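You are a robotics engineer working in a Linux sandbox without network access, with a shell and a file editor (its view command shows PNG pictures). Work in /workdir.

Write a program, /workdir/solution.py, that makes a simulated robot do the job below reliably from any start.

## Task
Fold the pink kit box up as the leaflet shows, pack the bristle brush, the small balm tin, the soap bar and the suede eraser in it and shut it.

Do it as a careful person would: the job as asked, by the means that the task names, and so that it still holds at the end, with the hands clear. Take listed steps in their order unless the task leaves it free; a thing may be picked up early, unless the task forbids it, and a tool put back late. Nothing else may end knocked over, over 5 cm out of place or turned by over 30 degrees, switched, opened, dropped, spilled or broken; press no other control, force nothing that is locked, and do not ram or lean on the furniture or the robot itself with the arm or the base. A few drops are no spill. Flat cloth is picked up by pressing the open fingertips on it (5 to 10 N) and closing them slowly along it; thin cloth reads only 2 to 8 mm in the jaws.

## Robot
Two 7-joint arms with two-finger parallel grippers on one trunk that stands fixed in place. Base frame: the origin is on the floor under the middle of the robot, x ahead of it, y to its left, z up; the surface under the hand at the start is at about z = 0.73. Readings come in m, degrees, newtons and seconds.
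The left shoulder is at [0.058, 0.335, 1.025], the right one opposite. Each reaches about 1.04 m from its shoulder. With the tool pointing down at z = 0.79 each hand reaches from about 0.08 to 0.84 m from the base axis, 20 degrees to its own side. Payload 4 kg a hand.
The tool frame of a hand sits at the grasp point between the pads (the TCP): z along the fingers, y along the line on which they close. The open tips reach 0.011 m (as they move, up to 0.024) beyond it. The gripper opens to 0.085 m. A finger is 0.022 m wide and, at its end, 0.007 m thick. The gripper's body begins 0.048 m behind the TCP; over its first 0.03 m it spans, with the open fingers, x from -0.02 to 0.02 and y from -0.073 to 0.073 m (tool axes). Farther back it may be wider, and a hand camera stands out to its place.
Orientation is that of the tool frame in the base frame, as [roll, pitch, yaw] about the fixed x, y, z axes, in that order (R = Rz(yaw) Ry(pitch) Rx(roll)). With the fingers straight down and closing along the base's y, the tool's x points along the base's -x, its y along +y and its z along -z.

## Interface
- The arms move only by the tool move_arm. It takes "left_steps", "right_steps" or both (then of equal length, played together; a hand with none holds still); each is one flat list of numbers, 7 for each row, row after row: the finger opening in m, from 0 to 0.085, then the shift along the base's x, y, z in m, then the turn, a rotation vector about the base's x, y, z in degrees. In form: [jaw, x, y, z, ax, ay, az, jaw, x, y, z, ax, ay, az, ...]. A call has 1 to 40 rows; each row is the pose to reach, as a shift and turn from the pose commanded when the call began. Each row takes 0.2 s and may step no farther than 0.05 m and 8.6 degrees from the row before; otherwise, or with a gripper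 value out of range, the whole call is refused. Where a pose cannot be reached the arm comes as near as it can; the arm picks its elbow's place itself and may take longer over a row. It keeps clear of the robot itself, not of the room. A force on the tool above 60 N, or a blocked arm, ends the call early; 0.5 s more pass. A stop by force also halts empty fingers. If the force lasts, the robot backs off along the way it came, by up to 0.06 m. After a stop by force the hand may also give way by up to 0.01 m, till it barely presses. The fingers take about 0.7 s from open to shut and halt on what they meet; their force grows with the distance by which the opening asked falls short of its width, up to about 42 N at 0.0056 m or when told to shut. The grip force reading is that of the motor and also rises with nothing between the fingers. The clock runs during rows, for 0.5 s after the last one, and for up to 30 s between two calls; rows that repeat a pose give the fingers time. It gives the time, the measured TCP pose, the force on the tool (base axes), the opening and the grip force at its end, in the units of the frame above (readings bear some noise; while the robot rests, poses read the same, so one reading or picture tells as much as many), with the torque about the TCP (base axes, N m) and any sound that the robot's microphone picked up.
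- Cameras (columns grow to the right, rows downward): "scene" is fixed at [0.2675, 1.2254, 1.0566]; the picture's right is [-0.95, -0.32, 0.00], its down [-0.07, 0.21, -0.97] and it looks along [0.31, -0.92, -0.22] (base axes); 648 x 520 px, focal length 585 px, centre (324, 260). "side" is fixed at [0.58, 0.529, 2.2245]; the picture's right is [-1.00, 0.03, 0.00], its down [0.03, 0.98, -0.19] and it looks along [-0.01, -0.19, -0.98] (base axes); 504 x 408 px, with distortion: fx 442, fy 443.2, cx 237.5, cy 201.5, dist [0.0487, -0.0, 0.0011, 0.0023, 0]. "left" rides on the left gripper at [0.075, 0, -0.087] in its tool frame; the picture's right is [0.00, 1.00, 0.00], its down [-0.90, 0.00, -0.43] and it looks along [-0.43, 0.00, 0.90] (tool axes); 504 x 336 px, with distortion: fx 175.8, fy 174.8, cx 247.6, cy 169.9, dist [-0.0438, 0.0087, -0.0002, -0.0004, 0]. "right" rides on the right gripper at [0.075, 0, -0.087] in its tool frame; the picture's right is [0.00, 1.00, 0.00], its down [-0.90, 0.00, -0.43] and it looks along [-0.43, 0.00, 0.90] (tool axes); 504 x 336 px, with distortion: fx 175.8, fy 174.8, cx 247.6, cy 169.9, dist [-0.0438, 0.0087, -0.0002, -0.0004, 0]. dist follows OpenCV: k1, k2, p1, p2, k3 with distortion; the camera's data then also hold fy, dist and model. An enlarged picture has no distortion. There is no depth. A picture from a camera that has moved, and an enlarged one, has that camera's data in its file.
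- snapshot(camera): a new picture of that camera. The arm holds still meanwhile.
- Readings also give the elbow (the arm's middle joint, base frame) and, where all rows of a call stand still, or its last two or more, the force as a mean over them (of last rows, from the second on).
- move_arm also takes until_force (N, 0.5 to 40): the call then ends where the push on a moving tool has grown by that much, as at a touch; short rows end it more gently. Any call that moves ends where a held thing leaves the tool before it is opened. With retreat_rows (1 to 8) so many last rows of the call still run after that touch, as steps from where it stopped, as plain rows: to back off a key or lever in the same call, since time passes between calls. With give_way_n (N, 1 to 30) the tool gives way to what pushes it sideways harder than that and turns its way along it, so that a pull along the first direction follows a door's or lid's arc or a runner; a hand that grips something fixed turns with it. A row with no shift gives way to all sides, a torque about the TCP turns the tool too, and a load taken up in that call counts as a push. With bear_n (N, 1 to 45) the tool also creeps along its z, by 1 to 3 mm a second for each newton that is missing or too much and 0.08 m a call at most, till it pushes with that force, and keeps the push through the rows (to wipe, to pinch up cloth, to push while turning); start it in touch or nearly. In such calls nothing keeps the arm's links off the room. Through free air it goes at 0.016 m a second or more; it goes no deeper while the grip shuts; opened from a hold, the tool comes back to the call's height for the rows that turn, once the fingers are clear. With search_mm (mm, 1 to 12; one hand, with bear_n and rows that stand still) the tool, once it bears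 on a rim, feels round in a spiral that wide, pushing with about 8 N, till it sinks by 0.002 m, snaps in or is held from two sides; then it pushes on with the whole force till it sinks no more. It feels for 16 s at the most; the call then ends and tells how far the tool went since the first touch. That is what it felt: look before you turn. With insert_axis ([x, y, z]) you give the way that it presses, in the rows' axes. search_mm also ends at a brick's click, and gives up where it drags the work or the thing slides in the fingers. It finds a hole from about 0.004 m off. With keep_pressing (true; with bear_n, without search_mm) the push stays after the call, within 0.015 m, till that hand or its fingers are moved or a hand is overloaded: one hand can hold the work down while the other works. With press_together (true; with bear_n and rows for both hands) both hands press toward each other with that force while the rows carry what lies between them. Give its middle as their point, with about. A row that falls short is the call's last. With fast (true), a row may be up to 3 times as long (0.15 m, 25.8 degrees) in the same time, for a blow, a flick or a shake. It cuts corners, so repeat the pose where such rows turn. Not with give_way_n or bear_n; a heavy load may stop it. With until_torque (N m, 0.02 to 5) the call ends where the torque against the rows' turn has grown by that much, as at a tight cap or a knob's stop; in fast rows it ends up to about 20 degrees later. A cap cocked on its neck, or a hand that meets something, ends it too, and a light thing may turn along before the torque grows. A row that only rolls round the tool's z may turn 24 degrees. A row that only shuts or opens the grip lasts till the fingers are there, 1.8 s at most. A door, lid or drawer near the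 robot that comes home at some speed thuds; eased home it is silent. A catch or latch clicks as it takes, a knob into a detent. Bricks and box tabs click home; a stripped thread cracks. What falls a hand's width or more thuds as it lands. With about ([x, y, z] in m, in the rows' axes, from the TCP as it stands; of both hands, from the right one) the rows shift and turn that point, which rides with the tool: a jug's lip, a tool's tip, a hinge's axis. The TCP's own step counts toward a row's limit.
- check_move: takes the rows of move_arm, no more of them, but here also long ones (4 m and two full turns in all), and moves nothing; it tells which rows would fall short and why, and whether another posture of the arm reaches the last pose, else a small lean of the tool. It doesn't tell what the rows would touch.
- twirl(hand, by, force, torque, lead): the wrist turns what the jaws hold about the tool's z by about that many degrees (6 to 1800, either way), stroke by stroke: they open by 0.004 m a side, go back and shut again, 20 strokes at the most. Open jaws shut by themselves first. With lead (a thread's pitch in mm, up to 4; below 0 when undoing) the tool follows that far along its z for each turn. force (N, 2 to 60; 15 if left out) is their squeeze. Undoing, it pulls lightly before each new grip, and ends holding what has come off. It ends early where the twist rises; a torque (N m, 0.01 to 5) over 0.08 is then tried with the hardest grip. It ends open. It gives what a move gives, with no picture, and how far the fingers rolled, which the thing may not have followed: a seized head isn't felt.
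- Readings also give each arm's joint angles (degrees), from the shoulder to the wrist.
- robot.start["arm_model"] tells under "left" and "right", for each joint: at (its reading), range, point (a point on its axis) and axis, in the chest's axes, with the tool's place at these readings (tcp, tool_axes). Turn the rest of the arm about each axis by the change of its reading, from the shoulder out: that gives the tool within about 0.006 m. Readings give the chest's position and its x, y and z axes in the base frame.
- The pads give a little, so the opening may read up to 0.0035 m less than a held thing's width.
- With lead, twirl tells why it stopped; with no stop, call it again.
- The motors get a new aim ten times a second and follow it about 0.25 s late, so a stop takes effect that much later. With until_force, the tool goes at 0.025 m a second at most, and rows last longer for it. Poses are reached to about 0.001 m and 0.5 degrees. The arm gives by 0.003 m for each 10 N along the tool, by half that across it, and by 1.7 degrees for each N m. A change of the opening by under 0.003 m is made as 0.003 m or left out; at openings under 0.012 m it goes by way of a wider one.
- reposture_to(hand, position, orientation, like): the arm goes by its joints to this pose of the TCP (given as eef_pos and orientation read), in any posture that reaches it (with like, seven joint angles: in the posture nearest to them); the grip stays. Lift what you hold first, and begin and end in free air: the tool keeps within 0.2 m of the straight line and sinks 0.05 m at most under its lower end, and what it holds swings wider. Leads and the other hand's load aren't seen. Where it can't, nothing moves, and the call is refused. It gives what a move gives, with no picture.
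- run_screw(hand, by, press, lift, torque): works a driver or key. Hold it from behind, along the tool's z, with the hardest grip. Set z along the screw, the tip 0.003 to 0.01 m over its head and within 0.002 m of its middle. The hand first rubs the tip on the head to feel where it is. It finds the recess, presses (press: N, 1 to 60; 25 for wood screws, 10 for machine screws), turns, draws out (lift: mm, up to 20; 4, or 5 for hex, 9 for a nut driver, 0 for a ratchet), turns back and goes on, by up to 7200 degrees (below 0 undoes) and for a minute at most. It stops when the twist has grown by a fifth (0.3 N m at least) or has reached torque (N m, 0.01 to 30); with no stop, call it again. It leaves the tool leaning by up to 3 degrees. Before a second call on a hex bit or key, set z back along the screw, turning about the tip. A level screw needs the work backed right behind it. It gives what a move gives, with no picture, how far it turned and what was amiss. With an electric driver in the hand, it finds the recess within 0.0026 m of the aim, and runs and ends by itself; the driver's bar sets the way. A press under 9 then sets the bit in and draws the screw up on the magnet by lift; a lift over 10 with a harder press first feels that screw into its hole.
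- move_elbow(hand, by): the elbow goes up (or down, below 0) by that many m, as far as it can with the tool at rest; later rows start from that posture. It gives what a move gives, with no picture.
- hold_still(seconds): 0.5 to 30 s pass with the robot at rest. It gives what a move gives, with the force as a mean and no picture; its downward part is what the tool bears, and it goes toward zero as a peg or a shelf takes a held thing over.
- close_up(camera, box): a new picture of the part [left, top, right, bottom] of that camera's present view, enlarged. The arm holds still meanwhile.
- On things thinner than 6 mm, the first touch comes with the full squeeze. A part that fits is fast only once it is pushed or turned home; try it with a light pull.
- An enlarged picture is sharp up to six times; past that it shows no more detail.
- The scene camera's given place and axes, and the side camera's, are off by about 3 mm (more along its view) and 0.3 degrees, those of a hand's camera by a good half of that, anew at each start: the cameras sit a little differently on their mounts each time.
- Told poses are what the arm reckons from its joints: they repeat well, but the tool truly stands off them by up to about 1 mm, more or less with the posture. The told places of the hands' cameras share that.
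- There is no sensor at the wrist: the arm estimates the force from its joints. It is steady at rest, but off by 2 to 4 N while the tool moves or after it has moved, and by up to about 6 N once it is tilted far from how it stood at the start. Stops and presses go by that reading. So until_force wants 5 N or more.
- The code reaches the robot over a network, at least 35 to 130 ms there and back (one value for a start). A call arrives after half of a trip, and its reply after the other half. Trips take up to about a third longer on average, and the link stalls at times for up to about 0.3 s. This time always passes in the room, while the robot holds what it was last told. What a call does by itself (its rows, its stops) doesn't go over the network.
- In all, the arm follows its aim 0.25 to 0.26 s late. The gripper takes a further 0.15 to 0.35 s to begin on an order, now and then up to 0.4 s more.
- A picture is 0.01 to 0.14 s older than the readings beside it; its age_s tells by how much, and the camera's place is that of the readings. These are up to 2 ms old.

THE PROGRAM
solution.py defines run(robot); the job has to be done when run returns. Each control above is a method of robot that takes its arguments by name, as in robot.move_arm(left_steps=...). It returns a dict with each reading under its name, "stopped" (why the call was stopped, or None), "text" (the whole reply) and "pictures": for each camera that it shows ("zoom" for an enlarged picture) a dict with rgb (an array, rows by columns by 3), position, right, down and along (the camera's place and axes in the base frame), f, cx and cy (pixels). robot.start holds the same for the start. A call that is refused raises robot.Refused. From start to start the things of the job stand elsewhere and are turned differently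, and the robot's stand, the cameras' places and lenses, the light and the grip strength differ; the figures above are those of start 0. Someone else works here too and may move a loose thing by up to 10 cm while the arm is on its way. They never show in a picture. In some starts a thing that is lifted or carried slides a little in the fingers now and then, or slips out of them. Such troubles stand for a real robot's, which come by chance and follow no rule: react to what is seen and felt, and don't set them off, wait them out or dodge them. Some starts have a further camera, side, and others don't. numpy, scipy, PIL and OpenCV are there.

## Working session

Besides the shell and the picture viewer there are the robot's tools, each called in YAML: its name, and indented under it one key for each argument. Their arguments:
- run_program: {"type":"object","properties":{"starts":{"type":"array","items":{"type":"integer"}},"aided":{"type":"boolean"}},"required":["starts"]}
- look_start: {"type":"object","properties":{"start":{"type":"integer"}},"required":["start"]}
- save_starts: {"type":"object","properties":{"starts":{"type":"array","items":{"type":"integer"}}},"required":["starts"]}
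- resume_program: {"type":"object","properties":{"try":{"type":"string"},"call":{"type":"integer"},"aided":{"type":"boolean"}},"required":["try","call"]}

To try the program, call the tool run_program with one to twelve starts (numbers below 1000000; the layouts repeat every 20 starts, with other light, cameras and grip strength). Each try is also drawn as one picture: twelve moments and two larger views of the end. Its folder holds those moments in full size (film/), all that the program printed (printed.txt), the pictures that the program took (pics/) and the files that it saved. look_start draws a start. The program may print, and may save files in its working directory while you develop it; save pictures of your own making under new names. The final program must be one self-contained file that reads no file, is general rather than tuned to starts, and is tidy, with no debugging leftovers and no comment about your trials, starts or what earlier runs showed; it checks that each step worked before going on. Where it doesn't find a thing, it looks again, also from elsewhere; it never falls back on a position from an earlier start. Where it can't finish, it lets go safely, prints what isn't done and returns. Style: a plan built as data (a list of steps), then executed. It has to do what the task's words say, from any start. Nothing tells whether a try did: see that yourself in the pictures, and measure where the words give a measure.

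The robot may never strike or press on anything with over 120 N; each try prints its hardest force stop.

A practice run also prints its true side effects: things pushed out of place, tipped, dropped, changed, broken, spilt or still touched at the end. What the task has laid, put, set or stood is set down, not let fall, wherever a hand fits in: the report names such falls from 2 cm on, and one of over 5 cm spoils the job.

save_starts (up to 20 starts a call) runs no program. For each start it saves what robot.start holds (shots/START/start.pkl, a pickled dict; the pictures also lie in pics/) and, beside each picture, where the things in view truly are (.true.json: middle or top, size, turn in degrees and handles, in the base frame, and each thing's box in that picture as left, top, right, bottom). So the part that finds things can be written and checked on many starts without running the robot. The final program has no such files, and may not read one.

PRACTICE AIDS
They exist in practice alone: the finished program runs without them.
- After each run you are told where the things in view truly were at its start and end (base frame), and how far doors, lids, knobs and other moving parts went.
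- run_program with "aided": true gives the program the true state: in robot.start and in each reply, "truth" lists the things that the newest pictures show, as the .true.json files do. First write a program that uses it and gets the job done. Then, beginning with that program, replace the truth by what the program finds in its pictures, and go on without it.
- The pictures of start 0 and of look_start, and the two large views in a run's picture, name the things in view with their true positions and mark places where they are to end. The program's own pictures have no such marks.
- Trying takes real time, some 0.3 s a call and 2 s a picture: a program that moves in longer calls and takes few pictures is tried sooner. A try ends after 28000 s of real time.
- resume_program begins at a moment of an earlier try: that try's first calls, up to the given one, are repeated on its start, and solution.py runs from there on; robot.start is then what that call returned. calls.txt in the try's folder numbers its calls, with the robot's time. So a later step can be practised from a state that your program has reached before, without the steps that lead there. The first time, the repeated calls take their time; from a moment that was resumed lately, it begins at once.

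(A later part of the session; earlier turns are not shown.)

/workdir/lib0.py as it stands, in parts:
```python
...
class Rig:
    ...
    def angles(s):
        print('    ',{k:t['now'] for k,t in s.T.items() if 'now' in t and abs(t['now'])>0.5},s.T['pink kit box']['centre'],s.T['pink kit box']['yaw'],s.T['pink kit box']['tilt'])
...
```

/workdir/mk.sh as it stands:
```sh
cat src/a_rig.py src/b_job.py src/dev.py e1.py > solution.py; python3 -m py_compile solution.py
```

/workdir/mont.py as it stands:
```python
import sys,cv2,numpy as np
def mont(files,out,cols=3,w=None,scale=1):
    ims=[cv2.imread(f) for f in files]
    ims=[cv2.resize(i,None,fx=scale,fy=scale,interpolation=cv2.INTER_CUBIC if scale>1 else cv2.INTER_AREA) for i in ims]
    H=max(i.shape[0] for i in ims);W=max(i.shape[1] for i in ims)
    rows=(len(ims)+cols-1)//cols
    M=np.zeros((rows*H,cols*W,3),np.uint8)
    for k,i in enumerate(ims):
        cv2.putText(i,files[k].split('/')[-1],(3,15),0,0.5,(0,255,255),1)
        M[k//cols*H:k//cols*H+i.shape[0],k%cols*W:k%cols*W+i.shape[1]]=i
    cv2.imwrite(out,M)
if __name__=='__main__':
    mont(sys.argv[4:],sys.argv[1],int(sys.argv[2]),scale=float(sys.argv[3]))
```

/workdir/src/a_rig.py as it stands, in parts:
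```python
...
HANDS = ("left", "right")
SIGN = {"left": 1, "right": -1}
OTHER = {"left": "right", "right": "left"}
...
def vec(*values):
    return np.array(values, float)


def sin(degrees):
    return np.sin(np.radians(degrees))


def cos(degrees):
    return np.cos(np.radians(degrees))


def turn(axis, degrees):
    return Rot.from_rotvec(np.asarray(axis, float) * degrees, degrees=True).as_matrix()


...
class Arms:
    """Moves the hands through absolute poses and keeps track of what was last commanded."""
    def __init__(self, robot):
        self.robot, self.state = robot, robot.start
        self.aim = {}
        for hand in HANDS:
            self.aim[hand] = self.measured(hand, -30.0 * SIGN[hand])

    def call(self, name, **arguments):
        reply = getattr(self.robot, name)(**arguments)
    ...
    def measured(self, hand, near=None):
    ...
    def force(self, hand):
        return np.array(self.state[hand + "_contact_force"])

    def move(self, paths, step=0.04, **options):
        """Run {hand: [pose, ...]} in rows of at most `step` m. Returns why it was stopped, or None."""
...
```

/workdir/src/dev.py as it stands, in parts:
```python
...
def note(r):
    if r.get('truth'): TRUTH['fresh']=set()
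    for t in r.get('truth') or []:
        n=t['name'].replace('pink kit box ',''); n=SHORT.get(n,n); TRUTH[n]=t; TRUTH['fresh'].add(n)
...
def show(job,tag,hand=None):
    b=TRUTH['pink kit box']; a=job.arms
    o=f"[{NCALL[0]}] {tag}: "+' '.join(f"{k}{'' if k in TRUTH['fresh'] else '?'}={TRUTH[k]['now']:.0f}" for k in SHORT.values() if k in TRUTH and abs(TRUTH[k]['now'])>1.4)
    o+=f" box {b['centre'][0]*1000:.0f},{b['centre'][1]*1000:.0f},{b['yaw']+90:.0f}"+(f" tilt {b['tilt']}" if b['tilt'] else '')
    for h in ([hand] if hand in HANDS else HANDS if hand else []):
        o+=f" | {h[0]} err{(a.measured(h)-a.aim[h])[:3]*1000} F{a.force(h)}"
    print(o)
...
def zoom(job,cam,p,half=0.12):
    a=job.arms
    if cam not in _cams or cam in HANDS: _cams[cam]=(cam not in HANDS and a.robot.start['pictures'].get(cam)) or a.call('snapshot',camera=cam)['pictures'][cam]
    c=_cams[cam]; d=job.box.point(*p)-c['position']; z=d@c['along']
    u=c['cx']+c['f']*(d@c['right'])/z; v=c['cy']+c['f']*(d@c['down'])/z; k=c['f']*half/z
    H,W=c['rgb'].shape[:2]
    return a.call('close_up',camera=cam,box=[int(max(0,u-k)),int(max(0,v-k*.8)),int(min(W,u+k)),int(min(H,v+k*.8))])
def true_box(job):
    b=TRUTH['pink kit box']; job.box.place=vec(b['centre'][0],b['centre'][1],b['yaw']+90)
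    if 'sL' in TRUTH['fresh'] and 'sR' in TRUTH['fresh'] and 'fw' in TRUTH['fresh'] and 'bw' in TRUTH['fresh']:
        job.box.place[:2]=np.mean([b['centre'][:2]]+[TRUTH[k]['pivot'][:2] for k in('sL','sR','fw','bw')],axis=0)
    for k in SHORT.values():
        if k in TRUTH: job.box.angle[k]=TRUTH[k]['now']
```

run_program:
  starts: [19,7,3]
  aided: true

```text
start 19: the program ran to its end; ended at 37 s after 17 calls; force stops 0; side effects: ck box is still touched; picture: runs/017_start19/film.png
truly, at the start (base frame, m): pink kit box middle [0.435, 0.155, 0.731], turned -90.0 degrees; bristle brush middle [0.505, -0.16, 0.749], turned -90.0 degrees; pink kit box inside top [0.437, 0.155, 0.733], turned -90.0 degrees; small balm tin middle [0.43, -0.095, 0.748], turned -90.0 degrees; soap bar middle [0.425, -0.188, 0.748], turned -86.0 degrees; suede eraser middle [0.352, -0.13, 0.747], turned -95.0 degrees; goods board middle [0.43, -0.14, 0.734], turned -90.0 degrees; pink kit box front wall middle [0.334, 0.155, 0.731], turned to -0.0 degrees (shut 90.0, open 0.0); pink kit box back wall middle [0.537, 0.155, 0.731], turned to -0.0 degrees (shut 90.0, open 0.0); pink kit box right side middle [0.435, 0.039, 0.731], turned to 0.0 degrees (shut 90.0, open 0.0); pink kit box left side middle [0.435, 0.271, 0.731], turned to 0.0 degrees (shut 90.0, open 0.0); pink kit box wall top middle [0.306, 0.155, 0.731], turned to -0.0 degrees (shut 90.0, open 0.0); pink kit box right back ear middle [0.536, 0.039, 0.731], turned to 0.0 degrees (shut 90.0, open 0.0); pink kit box right front ear middle [0.333, 0.039, 0.731], turned to -0.0 degrees (shut 90.0, open 0.0); pink kit box inner wall middle [0.279, 0.155, 0.731], turned to 0.0 degrees (shut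 90.0, open 0.0); pink kit box left front ear middle [0.333, 0.271, 0.731], turned to -0.0 degrees (shut 90.0, open 0.0)
truly, at the end (base frame, m): pink kit box middle [0.44, 0.157, 0.731], turned -90.0 degrees; bristle brush middle [0.505, -0.16, 0.749], turned -90.0 degrees; pink kit box inside top [0.442, 0.157, 0.733], turned -90.0 degrees; small balm tin middle [0.43, -0.095, 0.748], turned -90.0 degrees; soap bar middle [0.425, -0.188, 0.748], turned -86.0 degrees; suede eraser middle [0.352, -0.13, 0.747], turned -95.0 degrees; pink kit box left side middle [0.439, 0.256, 0.755], turned to 71.0 degrees (shut 90.0, open 0.0); pink kit box right side middle [0.44, 0.056, 0.754], turned to 67.9 degrees (shut 90.0, open 0.0); pink kit box left front ear middle [0.337, 0.256, 0.755], turned to -0.7 degrees (shut 90.0, open 0.0); pink kit box front wall middle [0.339, 0.157, 0.732], turned to 0.0 degrees (shut 90.0, open 0.0); pink kit box back wall middle [0.541, 0.157, 0.732], turned to 0.0 degrees (shut 90.0, open 0.0); pink kit box left back ear middle [0.54, 0.257, 0.755], turned to -0.7 degrees (shut 90.0, open 0.0); pink kit box right back ear middle [0.541, 0.056, 0.754], turned to -0.8 degrees (shut 90.0, open 0.0); pink kit box right front ear middle [0.338, 0.055, 0.754], turned to -0.8 degrees (shut 90.0, open 0.0); pink kit box wall top middle [0.311, 0.156, 0.732], turned to -0.0 degrees (shut 90.0, open 0.0); pink kit box inner wall middle [0.283, 0.156, 0.732], turned to -0.0 degrees (shut 90.0, open 0.0)
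truly, parts that move: pink kit box front wall turns from 90 (shut) to 0 (open) degrees: -0 at the start, -0 to 0.1 on the way, 0 at the end; pink kit box back wall turns from 90 (shut) to 0 (open) degrees: -0 at the start, -0 to -0 on the way, 0 at the end; pink kit box right side turns from 90 (shut) to 0 (open) degrees: 0 at the start, 0 to 134.7 on the way, 67.9 at the end; pink kit box left side turns from 90 (shut) to 0 (open) degrees: 0 at the start, 0 to 140.5 on the way, 71 at the end; pink kit box wall top turns from 90 (shut) to 0 (open) degrees: -0 at the start, -0 to -0 on the way, -0 at the end; pink kit box right back ear turns from 90 (shut) to 0 (open) degrees: 0 at the start, -0.8 to 0 on the way, -0.8 at the end; pink kit box right front ear turns from 90 (shut) to 0 (open) degrees: -0 at the start, -0.8 to -0 on the way, -0.8 at the end; pink kit box inner wall turns from 90 (shut) to 0 (open) degrees: 0 at the start, 0 to 0 on the way, -0 at the end
[2] held:  box 435,155,0 | l err[0. 0. 0.] F[-2.4  6.9 27.3] | r err[-1.  -0.1  0.1] F[ 0.  -0.8 -0.3]
[3] down:  box 435,155,0 | r err[-0.8 -0.1  2.3] F[-2.1  0.2  6.5]
[4] edge r=43.5 lag=5.6 push=6.8:  box 435,155,0 | r err[-0.1 -5.6  0. ] F[-1.1 -6.8  2.6]
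[5] edge r=36.2 lag=12.5 push=16.7:  box 435,155,0 | r err[ -0.  -12.5   0.1] F[ -2.7 -16.7   6.5]
   shift [-0.8  0.3] r 37.04495002471775
[6] flip: sR=7 box 436,155,0 | r err[-0.5 -0.4 -0.2] F[-1.   1.2 -0.2]
[8] over: sR=135 box 436,155,0 | r err[-0.  -1.4  0.9] F[-0.1 -3.   3.7]
[9] rest: sR=68 box 436,155,0 | r err[ 0.2 -0.9 -1.1] F[-1.8 -0.6  0.3]
[11] held: sR=68 box 438,158,0 | l err[ -0.7  -3.4 -10.2] F[0.4 0.7 1.7] | r err[0. 0. 0.] F[-2.1 -9.3 23.1]
[12] down: sR=68 box 438,159,0 | l err[-0.8 -3.2  2.3] F[-6.4  1.  32.4]
[13] edge r=43.5 lag=8.3 push=19.5: sR=68 box 438,159,0 | l err[-0.1  8.3 -0.2] F[-5.7 19.5 26.4]
   shift [2.3 0.3] r 41.230664310432054
[14] flip: sR=68 box 440,157,0 | l err[ -0.9  -3.3 -10.7] F[0.4 1.2 1.2]
[16] over: sL=140 sR=68 feL=-11 beL=-11 box 440,157,0 | l err[-0.6  4.3 -8.7] F[-0.7 13.6  5.3]
[17] rest: sL=71 sR=68 box 440,157,0 | l err[ -0.4  -3.3 -10.2] F[ 1.5  0.7 -0.7]

start 7: the program ran to its end; ended at 41 s after 20 calls; force stops 0; side effects: ck box is still touched; picture: runs/017_start7/film.png
truly, at the start (base frame, m): pink kit box middle [0.567, 0.167, 0.731], turned -91.0 degrees; bristle brush middle [0.605, -0.16, 0.749], turned -90.0 degrees; pink kit box inside top [0.569, 0.167, 0.733], turned -91.0 degrees; small balm tin middle [0.53, -0.095, 0.748], turned -90.0 degrees; soap bar middle [0.525, -0.188, 0.748], turned -86.0 degrees; suede eraser middle [0.452, -0.13, 0.747], turned -95.0 degrees; goods board middle [0.53, -0.14, 0.734], turned -90.0 degrees; pink kit box left front ear middle [0.467, 0.285, 0.731], turned to -0.0 degrees (shut 90.0, open 0.0); pink kit box front wall middle [0.466, 0.168, 0.731], turned to -0.0 degrees (shut 90.0, open 0.0); pink kit box wall top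 middle [0.438, 0.169, 0.731], turned to -0.0 degrees (shut 90.0, open 0.0); pink kit box left side middle [0.569, 0.283, 0.731], turned to 0.0 degrees (shut 90.0, open 0.0); pink kit box inner wall middle [0.411, 0.169, 0.731], turned to 0.0 degrees (shut 90.0, open 0.0); pink kit box right front ear middle [0.463, 0.052, 0.731], turned to -0.0 degrees (shut 90.0, open 0.0); pink kit box left back ear middle [0.67, 0.282, 0.731], turned to 0.0 degrees (shut 90.0, open 0.0); pink kit box back wall middle [0.669, 0.166, 0.731], turned to -0.0 degrees (shut 90.0, open 0.0); pink kit box right side middle [0.566, 0.051, 0.731], turned to 0.0 degrees (shut 90.0, open 0.0)
truly, at the end (base frame, m): pink kit box middle [0.574, 0.173, 0.731], turned -91.0 degrees; bristle brush middle [0.605, -0.16, 0.749], turned -90.0 degrees; pink kit box inside top [0.575, 0.173, 0.733], turned -91.0 degrees; small balm tin middle [0.53, -0.095, 0.748], turned -90.0 degrees; soap bar middle [0.525, -0.188, 0.748], turned -86.0 degrees; suede eraser middle [0.452, -0.13, 0.747], turned -95.0 degrees; pink kit box left side middle [0.575, 0.29, 0.731], turned to 0.0 degrees (shut 90.0, open 0.0); pink kit box right side middle [0.573, 0.073, 0.754], turned to 68.0 degrees (shut 90.0, open 0.0); pink kit box back wall middle [0.675, 0.172, 0.732], turned to 0.0 degrees (shut 90.0, open 0.0); pink kit box front wall middle [0.472, 0.174, 0.732], turned to 0.0 degrees (shut 90.0, open 0.0); pink kit box left front ear middle [0.472, 0.29, 0.732], turned to 0.7 degrees (shut 90.0, open 0.0); pink kit box left back ear middle [0.676, 0.288, 0.732], turned to 0.6 degrees (shut 90.0, open 0.0); pink kit box right back ear middle [0.674, 0.072, 0.754], turned to -0.3 degrees (shut 90.0, open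 0.0); pink kit box right front ear middle [0.47, 0.074, 0.754], turned to -0.4 degrees (shut 90.0, open 0.0); pink kit box wall top middle [0.445, 0.175, 0.732], turned to -0.0 degrees (shut 90.0, open 0.0); pink kit box inner wall middle [0.417, 0.175, 0.732], turned to -0.0 degrees (shut 90.0, open 0.0)
truly, parts that move: pink kit box left front ear turns from 90 (shut) to 0 (open) degrees: -0 at the start, -0 to 0.7 on the way, 0.7 at the end; pink kit box front wall turns from 90 (shut) to 0 (open) degrees: -0 at the start, -0 to -0 on the way, 0 at the end; pink kit box wall top turns from 90 (shut) to 0 (open) degrees: -0 at the start, -0 to -0 on the way, -0 at the end; pink kit box left side turns from 90 (shut) to 0 (open) degrees: 0 at the start, -0.1 to 0 on the way, 0 at the end; pink kit box inner wall turns from 90 (shut) to 0 (open) degrees: 0 at the start, 0 to 0 on the way, -0 at the end; pink kit box right front ear turns from 90 (shut) to 0 (open) degrees: -0 at the start, -0.4 to -0 on the way, -0.4 at the end; pink kit box left back ear turns from 90 (shut) to 0 (open) degrees: 0 at the start, 0 to 0.6 on the way, 0.6 at the end; pink kit box back wall turns from 90 (shut) to 0 (open) degrees: -0 at the start, -0 to -0 on the way, 0 at the end
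[2] held:  box 568,167,-1 | l err[0. 0. 0.] F[-9.4  8.2 26.1] | r err[-0.3 -0.7  0.7] F[ 0.9 -1.  -0.3]
[3] down:  box 568,167,-1 | r err[-0.3 -0.5  2.3] F[ 0.1 -2.2  4. ]
[4] edge r=43.5 lag=5.8 push=9.6:  box 568,167,-1 | r err[-0.8 -5.8  0.2] F[-0.3 -9.6  4.2]
[5] edge r=38.2 lag=10.5 push=15.6:  box 569,167,-1 | r err[ -0.  -10.5   0.2] F[ -2.  -15.6   6.1]
   shift [-0.8  0.3] r 39.02713430919331
[6] flip: sR=5 box 570,167,-1 | r err[-0.5 -0.2  0.3] F[ 1.5 -1.3  0.8]
[8] over: sR=134 box 570,167,0 | r err[ 0.2 -1.   1.5] F[ 2.2 -4.4  2.8]
[9] rest: sR=68 box 570,167,-1 | r err[0.7 0.2 0.2] F[ 1.6 -0.3  1.2]
[11] held: sR=68 box 572,170,-1 | l err[ -0.8  -4.6 -12.9] F[-0.2  1.1 -0.6] | r err[0. 0. 0.] F[-3.4 -7.6 18.8]
[12] down: sR=68 box 573,172,-1 | l err[-1.1 -4.7  3.9] F[-7.5  1.7 30.7]
[13] edge r=43.5 lag=5.7 push=14.1: sR=68 box 573,172,-1 | l err[0.8 5.7 0.8] F[-4.7 14.2 24.5]
[14] edge r=41.4 lag=5.8 push=14.6: sR=68 box 573,172,-1 | l err[1.6 5.8 0.7] F[-4.1 14.7 24.4]
[15] edge r=39.7 lag=6.2 push=14.1: sR=68 box 573,172,-1 | l err[1.9 6.1 0.6] F[-3.8 14.2 25.5]
   shift [-6.5  1.9] r 44.15929116106072
[17] flip: sR=68 box 573,173,-1 | l err[ -1.3  -4.5 -12.4] F[0.  0.6 1.1]
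[19] over: sR=68 box 574,173,-1 | l err[ -1.7  -4.5 -12.8] F[-0.2  0.3  2. ]
[20] rest: sR=68 box 574,173,-1 | l err[ -1.   -4.1 -13. ] F[-0.4  2.3  0.8]

start 3: the program ran to its end; ended at 49 s after 23 calls; force stops 0; side effects: none; picture: runs/017_start3/film.png
truly, at the start (base frame, m): pink kit box middle [0.502, 0.123, 0.731], turned -90.0 degrees; bristle brush middle [0.555, -0.21, 0.749], turned -90.0 degrees; pink kit box inside top [0.503, 0.123, 0.733], turned -90.0 degrees; small balm tin middle [0.48, -0.145, 0.748], turned -90.0 degrees; soap bar middle [0.475, -0.238, 0.748], turned -86.0 degrees; suede eraser middle [0.402, -0.18, 0.747], turned -95.0 degrees; pink kit box left side middle [0.501, 0.239, 0.731], turned to 0.0 degrees (shut 90.0, open 0.0); pink kit box back wall middle [0.603, 0.123, 0.731], turned to -0.0 degrees (shut 90.0, open 0.0); pink kit box left back ear middle [0.602, 0.239, 0.731], turned to 0.0 degrees (shut 90.0, open 0.0); pink kit box front wall middle [0.4, 0.122, 0.731], turned to -0.0 degrees (shut 90.0, open 0.0); pink kit box left front ear middle [0.399, 0.238, 0.731], turned to -0.0 degrees (shut 90.0, open 0.0); pink kit box wall top middle [0.373, 0.122, 0.731], turned to -0.0 degrees (shut 90.0, open 0.0); pink kit box right side middle [0.502, 0.007, 0.731], turned to 0.0 degrees (shut 90.0, open 0.0); pink kit box inner wall middle [0.345, 0.122, 0.731], turned to 0.0 degrees (shut 90.0, open 0.0); pink kit box right back ear middle [0.603, 0.007, 0.731], turned to 0.0 degrees (shut 90.0, open 0.0); pink kit box lid middle [0.699, 0.123, 0.731], turned to 0.0 degrees (shut 90.0, open 0.0)
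truly, at the end (base frame, m): pink kit box middle [0.502, 0.123, 0.731], turned -90.0 degrees; bristle brush middle [0.555, -0.21, 0.749], turned -90.0 degrees; pink kit box inside top [0.503, 0.123, 0.733], turned -90.0 degrees; small balm tin middle [0.48, -0.145, 0.748], turned -90.0 degrees; soap bar middle [0.475, -0.238, 0.748], turned -86.0 degrees; suede eraser middle [0.402, -0.18, 0.747], turned -95.0 degrees; goods board middle [0.48, -0.19, 0.734], turned -90.0 degrees; pink kit box left side middle [0.501, 0.239, 0.731], turned to 0.0 degrees (shut 90.0, open 0.0); pink kit box left back ear middle [0.602, 0.239, 0.731], turned to 0.0 degrees (shut 90.0, open 0.0); pink kit box left front ear middle [0.399, 0.238, 0.731], turned to -0.0 degrees (shut 90.0, open 0.0); pink kit box back wall middle [0.603, 0.123, 0.731], turned to -0.0 degrees (shut 90.0, open 0.0); pink kit box front wall middle [0.4, 0.122, 0.731], turned to -0.0 degrees (shut 90.0, open 0.0); pink kit box wall top middle [0.373, 0.122, 0.731], turned to -0.0 degrees (shut 90.0, open 0.0); pink kit box inner wall middle [0.345, 0.122, 0.731], turned to 0.0 degrees (shut 90.0, open 0.0); pink kit box right side middle [0.502, 0.007, 0.731], turned to 0.0 degrees (shut 90.0, open 0.0); pink kit box left lid wing middle [0.702, 0.229, 0.731], turned to 0.0 degrees (shut 90.0, open 0.0)
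truly, parts that move: pink kit box left side turns from 90 (shut) to 0 (open) degrees: 0 at the start, 0 to 0 on the way, 0 at the end; pink kit box back wall turns from 90 (shut) to 0 (open) degrees: -0 at the start, -0 to -0 on the way, -0 at the end; pink kit box left back ear turns from 90 (shut) to 0 (open) degrees: 0 at the start, 0 to 0 on the way, 0 at the end; pink kit box front wall turns from 90 (shut) to 0 (open) degrees: -0 at the start, -0 to -0 on the way, -0 at the end; pink kit box left front ear turns from 90 (shut) to 0 (open) degrees: -0 at the start, -0 to -0 on the way, -0 at the end; pink kit box wall top turns from 90 (shut) to 0 (open) degrees: -0 at the start, -0 to -0 on the way, -0 at the end; pink kit box right side turns from 90 (shut) to 0 (open) degrees: 0 at the start, 0 to 0 on the way, 0 at the end; pink kit box inner wall turns from 90 (shut) to 0 (open) degrees: 0 at the start, 0 to 0 on the way, 0 at the end
   NOTE 1 right hand out of reach, approached as far as the arm can: row 9 (row 9: joint 6, 7 at its end (1 is at the shoulder); short by 0.008 m and 6.0 degrees)
[2] held:  box 502,123,0 | l err[0. 0. 0.] F[ 0.3 -0.4  1.1] | r err[   6.5 -262.2  203.4] F[ 1.6 -0.4  0.9]
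[3] down:  box 502,123,0 | r err[   6.4 -262.3  203.8] F[1.5 0.1 1. ]
   NOTE 4 right hand out of reach, approached as far as the arm can: row 8 (row 8: joint 6, 7 at its end (1 is at the shoulder); short by 0.006 m and 0.0 degrees)
   NOTE 5 right hand out of reach, approached as far as the arm can: row 3 (row 3: joint 6, 7 at its end (1 is at the shoulder); short by 0.006 m and 0.0 degrees)
[5] edge r=43.5 lag=274.5 push=1.5:  box 502,123,0 | r err[   3.4 -274.5   38.3] F[ 1.5 -1.5  0.2]
[6] edge r=35.5 lag=275.5 push=0.7:  box 502,123,0 | r err[   2.  -275.5   37.4] F[ 1.3 -0.7  0.7]
   NOTE 7 right hand out of reach, approached as far as the arm can: row 1 (row 1: joint 6, 7 at its end (1 is at the shoulder); short by 0.006 m and 0.0 degrees)
[7] edge r=27.5 lag=283.7 push=0.6:  box 502,123,0 | r err[   2.1 -283.7   37.5] F[ 1.3 -0.6  0.7]
   NOTE 8 right hand out of reach, approached as far as the arm can: row 2 (row 2: joint 6, 7 at its end (1 is at the shoulder); short by 0.005 m and 0.0 degrees)
   shift [258.2 201.8] r -238.66933568956793
[9] flip:  box 502,123,0 | r err[   1.7 -287.3   36.4] F[ 1.2 -0.2  0.5]
[11] over:  box 502,123,0 | r err[   0.7 -287.6   36.7] F[ 1.7 -0.3 -0.1]
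[12] rest:  box 502,123,0 | r err[   1.2 -288.4   37.4] F[ 1.1 -0.9  0.7]
   NOTE 13 left hand out of reach, approached as far as the arm can: row 18 (row 18: joint 6, 7 at its end (1 is at the shoulder); short by 0.005 m and 5.0 degrees)
[14] held:  box 502,123,0 | l err[  2.1 -18.2  72.3] F[ 0.6 -1.5 -1.1] | r err[0. 0. 0.] F[ 1.  -1.1  0.2]
[15] down:  box 502,123,0 | l err[  1.1 -16.8  72.5] F[-0.2 -0.6  2.3]
[16] edge r=43.5 lag=-18.0 push=-0.1:  box 502,123,0 | l err[  2.1 -18.   72.8] F[ 0.7 -0.1  0.8]
[17] edge r=35.5 lag=-18.5 push=1.5:  box 502,123,0 | l err[  1.7 -18.5  71.5] F[1.1 1.5 0.5]
[18] edge r=27.5 lag=-18.2 push=-0.2:  box 502,123,0 | l err[  1.3 -18.2  71.9] F[ 0.8 -0.2  0. ]
   shift [-48.   70.5] r 67.53066431043204
[20] flip:  box 502,123,0 | l err[  2.1 -18.   72. ] F[ 0.2 -1.2  0.6]
[22] over:  box 502,123,0 | l err[  1.5 -18.4  72.5] F[-0.1 -0.7  0.3]
[23] rest:  box 502,123,0 | l err[  1.9 -17.8  71.9] F[1.  0.1 0.7]
```

```bash
cd /workdir; python3 - <<'E'
import pickle,numpy as np
np.set_printoptions(precision=3,suppress=True,linewidth=200)
for s in range(20):
    d=pickle.load(open(f'shots/{s}/start.pkl','rb'))
    print(s,[ (d[h+'_eef_pos'],d[h+'_orientation'][2],[int(a) for a in d[h+'_joint angles']]) for h in('left','right')], d['chest position'])
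print(d.keys())
import pprint; pprint.pprint(d['arm_model'],width=200)
E
ls shots/3 shots/3/pics pics | head -30
```

```text
0 [([0.4836, 0.2484, 1.0043], 180.0, [-17, 24, -41, 90, 16, 71, 153]), ([0.4992, -0.215, 1.0373], -180.0, [-18, 29, -54, 81, 24, 81, 144])] [-0.0001, 0.0, 1.0248]
1 [([0.5199, 0.1578, 1.0093], 180.0, [0, 30, -33, 78, 16, 76, 145]), ([0.5112, -0.1845, 1.0087], -180.0, [-11, 32, -49, 81, 24, 77, 141])] [0.0001, -0.0, 1.0248]
2 [([0.4856, 0.2439, 1.056], 180.0, [-14, 21, -37, 82, 12, 80, 156]), ([0.5199, -0.1571, 0.9757], 180.0, [-4, 34, -42, 81, 23, 73, 140])] [0.0001, -0.0, 1.0247]
3 [([0.5182, 0.1642, 0.9642], -180.0, [1, 31, -29, 84, 15, 68, 146]), ([0.5103, -0.3656, 1.0098], -179.8, [28, 26, 50, 88, -20, 75, -155])] [0.0, 0.0, 1.0248]
4 [([0.5182, 0.164, 0.9953], 180.0, [2, 29, -28, 80, 13, 73, 148]), ([0.5488, -0.3029, 0.986], 180.0, [-29, 39, -59, 80, 34, 79, 149])] [0.0002, -0.0003, 1.0249]
5 [([0.4456, 0.1144, 1.0695], 180.0, [13, 19, -22, 79, 7, 82, 144]), ([0.5801, -0.4285, 0.9795], -180.0, [21, 43, 63, 75, -38, 83, -140])] [-0.0, 0.0001, 1.0248]
6 [([0.5329, 0.1075, 1.007], -179.9, [8, 34, -31, 71, 17, 79, 142]), ([0.4747, -0.4103, 1.0349], -180.0, [38, 33, 82, 90, -33, 85, -134])] [0.0001, 0.0001, 1.0248]
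7 [([0.4928, 0.2301, 0.986], 179.9, [-11, 25, -36, 90, 16, 69, 152]), ([0.5012, -0.2102, 0.9723], -180.0, [-15, 32, -49, 89, 25, 70, 142])] [0.0001, -0.0001, 1.0248]
8 [([0.5228, 0.1474, 1.0201], 180.0, [5, 29, -27, 75, 13, 78, 147]), ([0.5228, -0.2833, 1.0154], 179.9, [-28, 34, -58, 82, 29, 79, 149])] [0.0, -0.0001, 1.0248]
9 [([0.5156, 0.3567, 0.98], 180.0, [27, 27, 47, 90, -21, 70, -156]), ([0.4432, -0.1239, 1.0561], 180.0, [2, 21, -37, 82, 12, 80, 139])] [-0.0, -0.0001, 1.0247]
10 [([0.4994, 0.2149, 0.998], -180.0, [-8, 26, -35, 86, 15, 71, 151]), ([0.5557, -0.2903, 0.9719], 180.0, [-28, 43, -62, 80, 38, 79, 145])] [-0.0, 0.0001, 1.0249]
11 [([0.4931, 0.2282, 0.9848], -180.0, [-21, 32, -55, 89, 27, 72, 141]), ([0.485, -0.2458, 1.0194], 180.0, [-23, 27, -53, 87, 22, 76, 148])] [0.0, 0.0, 1.0248]
12 [([0.518, 0.1638, 0.9924], -179.9, [-1, 31, -36, 80, 18, 74, 144]), ([0.5337, -0.3293, 0.9879], -179.9, [-35, 39, -64, 83, 35, 79, 149])] [0.0, -0.0, 1.0249]
13 [([0.5055, 0.1998, 0.9793], -179.9, [-5, 28, -34, 87, 16, 69, 149]), ([0.5583, -0.2857, 0.9803], -180.0, [-27, 42, -62, 79, 37, 80, 145])] [0.0001, 0.0001, 1.0249]
14 [([0.457, 0.0518, 0.9659], -180.0, [23, 29, -18, 84, 9, 67, 137]), ([0.4647, -0.2819, 1.0504], -180.0, [-41, 35, -82, 88, 35, 87, 138])] [0.0003, 0.0001, 1.0246]
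15 [([0.5197, 0.1597, 1.0299], 179.8, [-5, 32, -44, 75, 22, 81, 141]), ([0.4939, -0.2276, 1.051], 179.9, [-25, 32, -66, 80, 30, 85, 139])] [-0.0001, -0.0, 1.0249]
16 [([0.5012, 0.2083, 1.0479], -179.8, [-13, 27, -46, 79, 19, 81, 147]), ([0.4907, -0.2339, 0.9912], -180.0, [-19, 28, -49, 89, 22, 72, 146])] [-0.0002, -0.0001, 1.0247]
17 [([0.5032, 0.2056, 1.0412], -179.9, [-5, 24, -33, 80, 13, 79, 152]), ([0.4941, -0.2284, 1.0529], 179.9, [-25, 32, -67, 80, 30, 85, 139])] [0.0002, 0.0, 1.0249]
18 [([0.4431, 0.1236, 1.0397], -179.9, [6, 20, -30, 85, 10, 76, 141]), ([0.5359, -0.3251, 1.0024], -179.8, [-34, 39, -65, 81, 35, 81, 149])] [-0.0001, 0.0001, 1.0248]
19 [([0.4339, 0.1519, 1.0502], -180.0, [0, 18, -35, 87, 10, 77, 144]), ([0.5051, -0.2012, 0.9757], 180.0, [-14, 32, -49, 87, 25, 71, 141])] [-0.0002, -0.0001, 1.0247]
dict_keys(['stopped', 'text', 'time', 'left_eef_pos', 'left_orientation', 'left_contact_force', 'left_ft_torque', 'left_gripper_width', 'left_grip_force', 'left_joint angles', 'left_elbow', 'right_eef_pos', 'right_orientation', 'right_contact_force', 'right_ft_torque', 'right_gripper_width', 'right_grip_force', 'right_joint angles', 'right_elbow', 'chest position', 'chest axes', 'pictures', 'arm_model'])
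{'left': {'at': [-0.53, 18.35, -35.57, 87.39, 10.78, 77.7, 144.01],
          'axis': [[0.0, 0.0, -1.0], [-0.0093, 1.0, 0.0], [0.3149, 0.0029, 0.9491], [0.5446, 0.8185, -0.1832], [0.7909, -0.5738, -0.2126], [0.5872, 0.8095, -0.0004], [0.0001, -0.0006, -1.0]],
          'point': [[0.06, 0.33, -0.1284], [0.06, 0.3354, 0.0], [0.1261, 0.3424, 0.1997], [0.1889, 0.3378, 0.4005], [0.3503, 0.2129, 0.3574], [0.434, 0.152, 0.3348], [0.4339, 0.1518, 0.1674]],
          'range': [[-175.0, 175.0], [-126.0, 126.0], [-175.0, 175.0], [2.0, 145.0], [-175.0, 175.0], [-117.0, 117.0], [-175.0, 175.0]],
          'slides': [False, False, False, False, False, False, False],
          'tcp': [0.4339, 0.1517, 0.0253],
          'tool_axes': [[-1.0, -0.0006, -0.0001], [-0.0006, 1.0, -0.0006], [0.0001, -0.0006, -1.0]]},
 'right': {'at': [-14.53, 32.86, -49.68, 87.45, 25.87, 71.71, 141.17],
           'axis': [[0.0, 0.0, 1.0], [0.2508, 0.968, 0.0], [-0.5253, 0.1361, -0.84], [-0.4576, 0.787, 0.4137], [-0.7401, -0.595, 0.3134], [-0.6268, 0.7792, -0.0006], [-0.0007, 0.0002, 1.0]],
           'point': [[0.06, -0.33, -0.1284],
                     [0.0587, -0.3352, 0.0],
                     [0.1676, -0.37, 0.1767],
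                     [0.2752, -0.3936, 0.3561],
                     [0.4265, -0.2646, 0.2934],
                     [0.5048, -0.2014, 0.2602],
                     [0.5048, -0.2013, 0.0927]],
           'range': [[-175.0, 175.0], [-126.0, 126.0], [-175.0, 175.0], [2.0, 145.0], [-175.0, 175.0], [-117.0, 117.0], [-175.0, 175.0]],
           'slides': [False, False, False, False, False, False, False],
           'tcp': [0.5049, -0.2013, -0.0493],
           'tool_axes': [[-1.0, 0.0003, -0.0007], [0.0003, 1.0, -0.0002], [0.0007, -0.0002, -1.0]]}}
pics:

shots/3:
pics
start.pkl

shots/3/pics:
000_left.json
000_left.png
000_left.true.json
000_right.json
000_right.png
000_right.true.json
000_scene.json
000_scene.png
000_scene.true.json
000_side.json
000_side.png
000_side.true.json
```

```bash
cd /workdir; python3 - <<'E'
import json,glob
for s in range(20):
    T={}
    for f in glob.glob(f'shots/{s}/pics/*.true.json'):
        t=json.load(open(f)); t=t if isinstance(t,list) else t.get('things',t)
        for x in t: T[x['name']]=x
    b=T['pink kit box']; g=T['goods board']
    print(s,b['centre'][:2],b['yaw']+90,g['centre'][:2],'gap %.3f'%(b['centre'][0]-.1825-(g['centre'][0]-.218)), 'side' if glob.glob(f'shots/{s}/pics/000_side.png') else '-')
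E
python3 mont.py v/a.png 2 1.3 shots/19/pics/000_scene.png shots/19/pics/000_side.png shots/7/pics/000_scene.png shots/7/pics/000_side.png
```

```text
0 [0.499, 0.218] 0.0 [0.48, -0.09] gap 0.054 side
1 [0.435, 0.155] 0.0 [0.43, -0.14] gap 0.041 side
2 [0.504, 0.211] -4.0 [0.48, -0.09] gap 0.059 sideTraceback (most recent call last):
  File "<stdin>", line 7, in <module>
KeyError: 'goods board'
```

View /workdir/v/a.png

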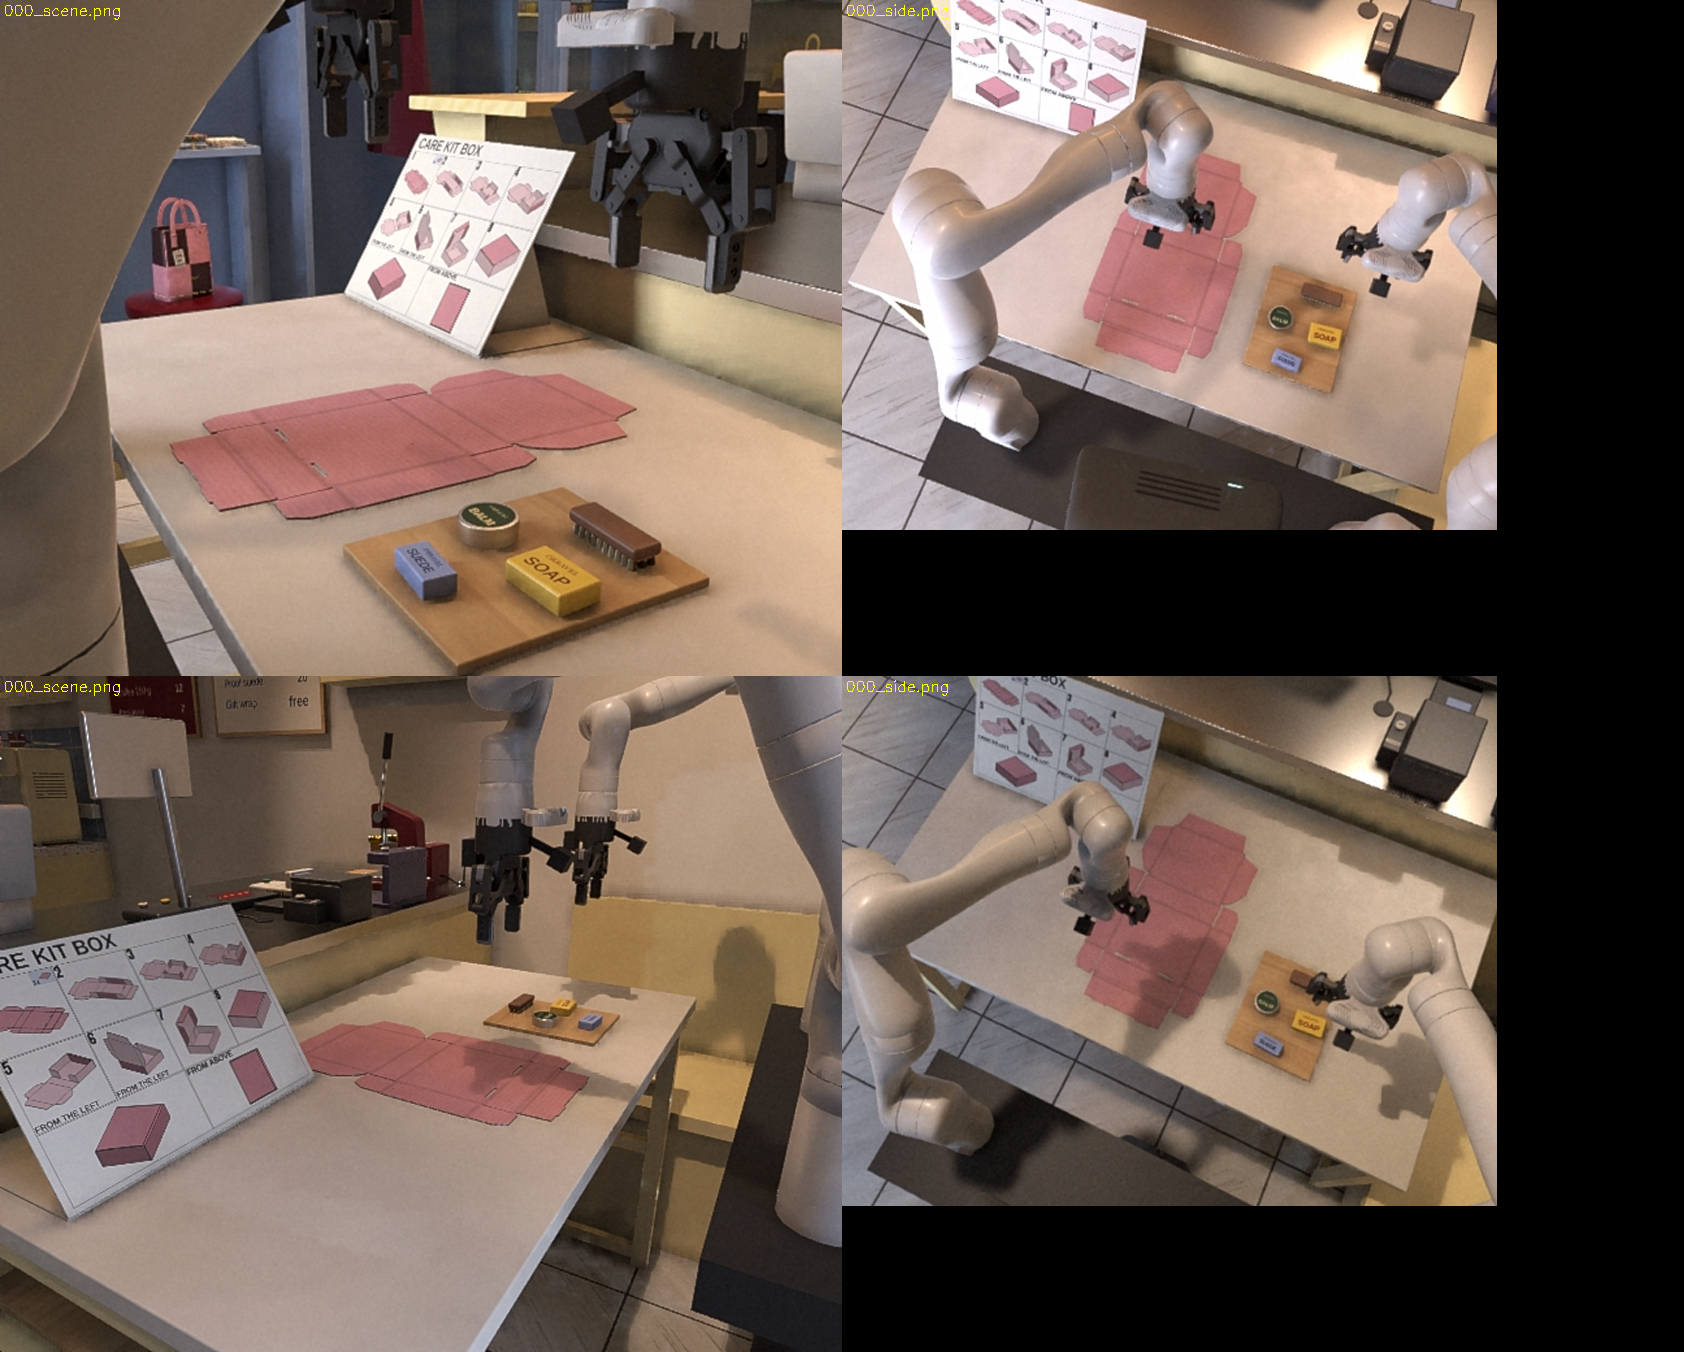

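```bash
cd /workdir; python3 - <<'E'
s=open('src/a_rig.py').read()
s=s.replace('''        for hand in HANDS:
            self.aim[hand] = self.measured(hand, -30.0 * SIGN[hand])
''','''        for hand in HANDS:
            wound = self.state[hand + "_joint angles"][6] * np.sign(self.state["arm_model"][hand]["axis"][6][2])
            self.aim[hand] = self.measured(hand, wound)
''')
open('src/a_rig.py','w').write(s)
E
cat > src/b_job.py <<'E'

TABLE = 0.73
HALF_X, HALF_Y, WALL = 0.0765, 0.0915, 0.0495


class Box:
    def __init__(self):
        self.place = vec(0, 0, 0)
        self.angle = {}

    def point(self, x, y, z):
        return vec(*self.place[:2], TABLE) + turn((0, 0, 1), self.place[2]) @ vec(x, y, z)

    def pose(self, point, heading, lean=(0, 0), jaw=0.0, spot=(0, 0, 0)):
        yaw = self.place[2]
        return pose(self.point(*point), heading + yaw, turn((0, 0, 1), yaw)[:2, :2] @ lean, jaw, spot)


def raised(q, by):
    return q + vec(0, 0, by, 0, 0, 0, 0)


def at_height(q, z):
    return np.r_[q[:2], TABLE + z, q[3:]]


def toward(degrees):
    return vec(cos(degrees), sin(degrees))


class Job:
    def __init__(self, robot):
        self.arms, self.box = Arms(robot), Box()

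    def go(self, hand, path, **options):
        return self.arms.move({hand: path}, **options)

    def unwind(self):
        paths = {}
        for hand in HANDS:
            q = self.arms.aim[hand].copy()
            q[3], q[6] = np.clip(q[3], -100, 100), 0
            paths[hand] = [q]
        self.arms.move(paths)

    def travel(self, goals, height=0.12):
        paths = {}
        for hand, goal in goals.items():
            now = self.arms.aim[hand]
            paths[hand] = [at_height(now, max(height, now[2] - TABLE)), at_height(goal, max(height, goal[2] - TABLE)), goal]
        self.arms.move(paths)

    def holder(self, x, y, heading, lean):
        return self.box.pose((x, y, 0.003 + 0.011 * sin(np.hypot(*lean))), heading, lean)

    def press(self, hand, q, force):
        """Press straight down at q till the hand bears with about that force."""
        free, depth = self.arms.force(hand)[2], force / 3200
        for _ in range(3):
            self.go(hand, [raised(q, -depth)], step=0.008)
            push = self.arms.force(hand)[2] - free
            if push > 0.85 * force:
                break
            depth += min(0.008, (force - push) / 2000)

    def lift_edge(self, hand, hinge, out, length, heading, force, angles):
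        box, arms = self.box, self.arms
        u = toward(out)
        spot = (-0.011 * cos(heading - out), 0, 0)
        shift = vec(0, 0)
        tip = lambda r, z: box.pose((*(hinge + (r + shift[0]) * u), z + shift[1]), heading, 1.5 * u, spot=spot)
        ahead = turn((0, 0, 1), box.place[2])[:2, :2] @ u
        self.go(hand, [tip(length + 0.008, 0.005), tip(length + 0.008, -0.002), tip(length + 0.008, -0.002)])
        shift[1] = arms.measured(hand)[2] - tip(length, 0)[2]
        r = length - force / 1900
        self.go(hand, [tip(length + 0.008, 0), tip(r, 0)], step=0.005)
        for _ in range(3):
            lag = (arms.measured(hand) - arms.aim[hand])[:2] @ ahead
            push = arms.force(hand)[:2] @ ahead
            show(self, f'edge r={r*1000:.1f} lag={lag*1000:.1f} push={push:.1f}', hand)
            if push > force - 2: break
            r -= min(0.008, (force - push) / 1400)
            self.go(hand, [tip(r, 0)], step=0.004)
        lag = (arms.measured(hand) - arms.aim[hand])[:2] @ ahead
        shift[0] = r + lag - length
        r = length - lag
        print('   shift', shift * 1000, 'r', r * 1000)
        self.go(hand, [tip(r * cos(a), r * sin(a)) for a in angles]); show(self, 'up', hand)
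        self.go(hand, [tip(length + 0.008, r * sin(angles[-1]))]); show(self, 'flip', hand)
        return tip, lag

    def flip(self, hand, hinge, out, length, heading, hold, depth, force=17):
        u = toward(out)
        self.travel({hand: self.box.pose((*(hinge + (length + 0.019) * u), 0.02), heading, 1.5 * u), OTHER[hand]: raised(hold, 0.008)})
        self.press(OTHER[hand], hold, 30)
        show(self, 'held', 'both')
        tip, lag = self.lift_edge(hand, hinge, out, length, heading, force, (10, 20, 28, 36, 44))
        self.go(hand, [tip(length + 0.008, 0.005), tip(length + 0.008, 0), tip(length + 0.008, 0), tip(length, 0), tip(length - lag + 0.002, 0)])
        h = length - 0.0085
        arc = [tip((length - lag * k) * cos(a), h * sin(a)) for a, k in ((12, .75), (24, .65), (36, .4), (50, .15), (65, 0))]
        over = [tip(h * cos(a) + 0.0015 * sin(a), 0.0015 + h * sin(a) - 0.0015 * cos(a)) for a in [*np.arange(80, depth - 4, 14), depth, depth]]
        self.go(hand, arc + over); show(self, 'over', hand)
        self.go(hand, over[-3::-1] + [tip(0.035, 0.04)]); show(self, 'rest', hand)

    def raise_side(self, hand):
        s = SIGN[hand]
        self.flip(hand, vec(0, s * HALF_Y), 90 * s, WALL, 90 * s, self.holder(0, -0.03 * s, -90 * s, (0, -25 * s)), 140)

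    def fold_ear(self, hand, end, depth):
        s, box = SIGN[hand], self.box
        def tip(a, r=0.046):
            side = np.interp(a, (0, 60, 120), (76, 80, 76))
            out = HALF_Y + 0.03 * cos(side)
            return box.pose((end * (0.0735 + r * cos(a) + 0.011 * sin(a)), s * (out - r * sin(a) + 0.014 * cos(a)), 0.022), 90 * s)
        self.travel({hand: tip(-20)}, 0.09)
        path = [tip(a) for a in np.arange(0, depth + 1, 15)]
        self.go(hand, path); show(self, 'ear', hand)
        self.go(hand, path[-2:3:-1] + [raised(path[3], 0.05)]); show(self, 'rest')

    def lift_front(self):
        hold = self.holder(0.04, 0, 0, (15, 15))
        self.travel({'right': self.box.pose((-0.2, 0, 0.02), 0), 'left': raised(hold, 0.008)})
        self.press('left', hold, 25)
        show(self, 'held', 'both')
        self.lift_edge('right', vec(-HALF_X, 0), 180, 0.103, 0, 11, (8, 16, 24, 32, 40, 48, 56))
E
cat > e1.py <<'E'
def run(robot):
    note(robot.start)
    job=Job(robot); true_box(job); job.unwind()
    for h in ('right','left'):
        job.raise_side(h); true_box(job)
        job.fold_ear(h,-1,135)
        job.fold_ear(h,1,165); true_box(job)
    zoom(job,'scene',(0,0,0.03),0.2)
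    job.lift_front()
    zoom(job,'scene',(0,0,0.03),0.2)
E
sh mk.sh
```

```text
(no output)
```

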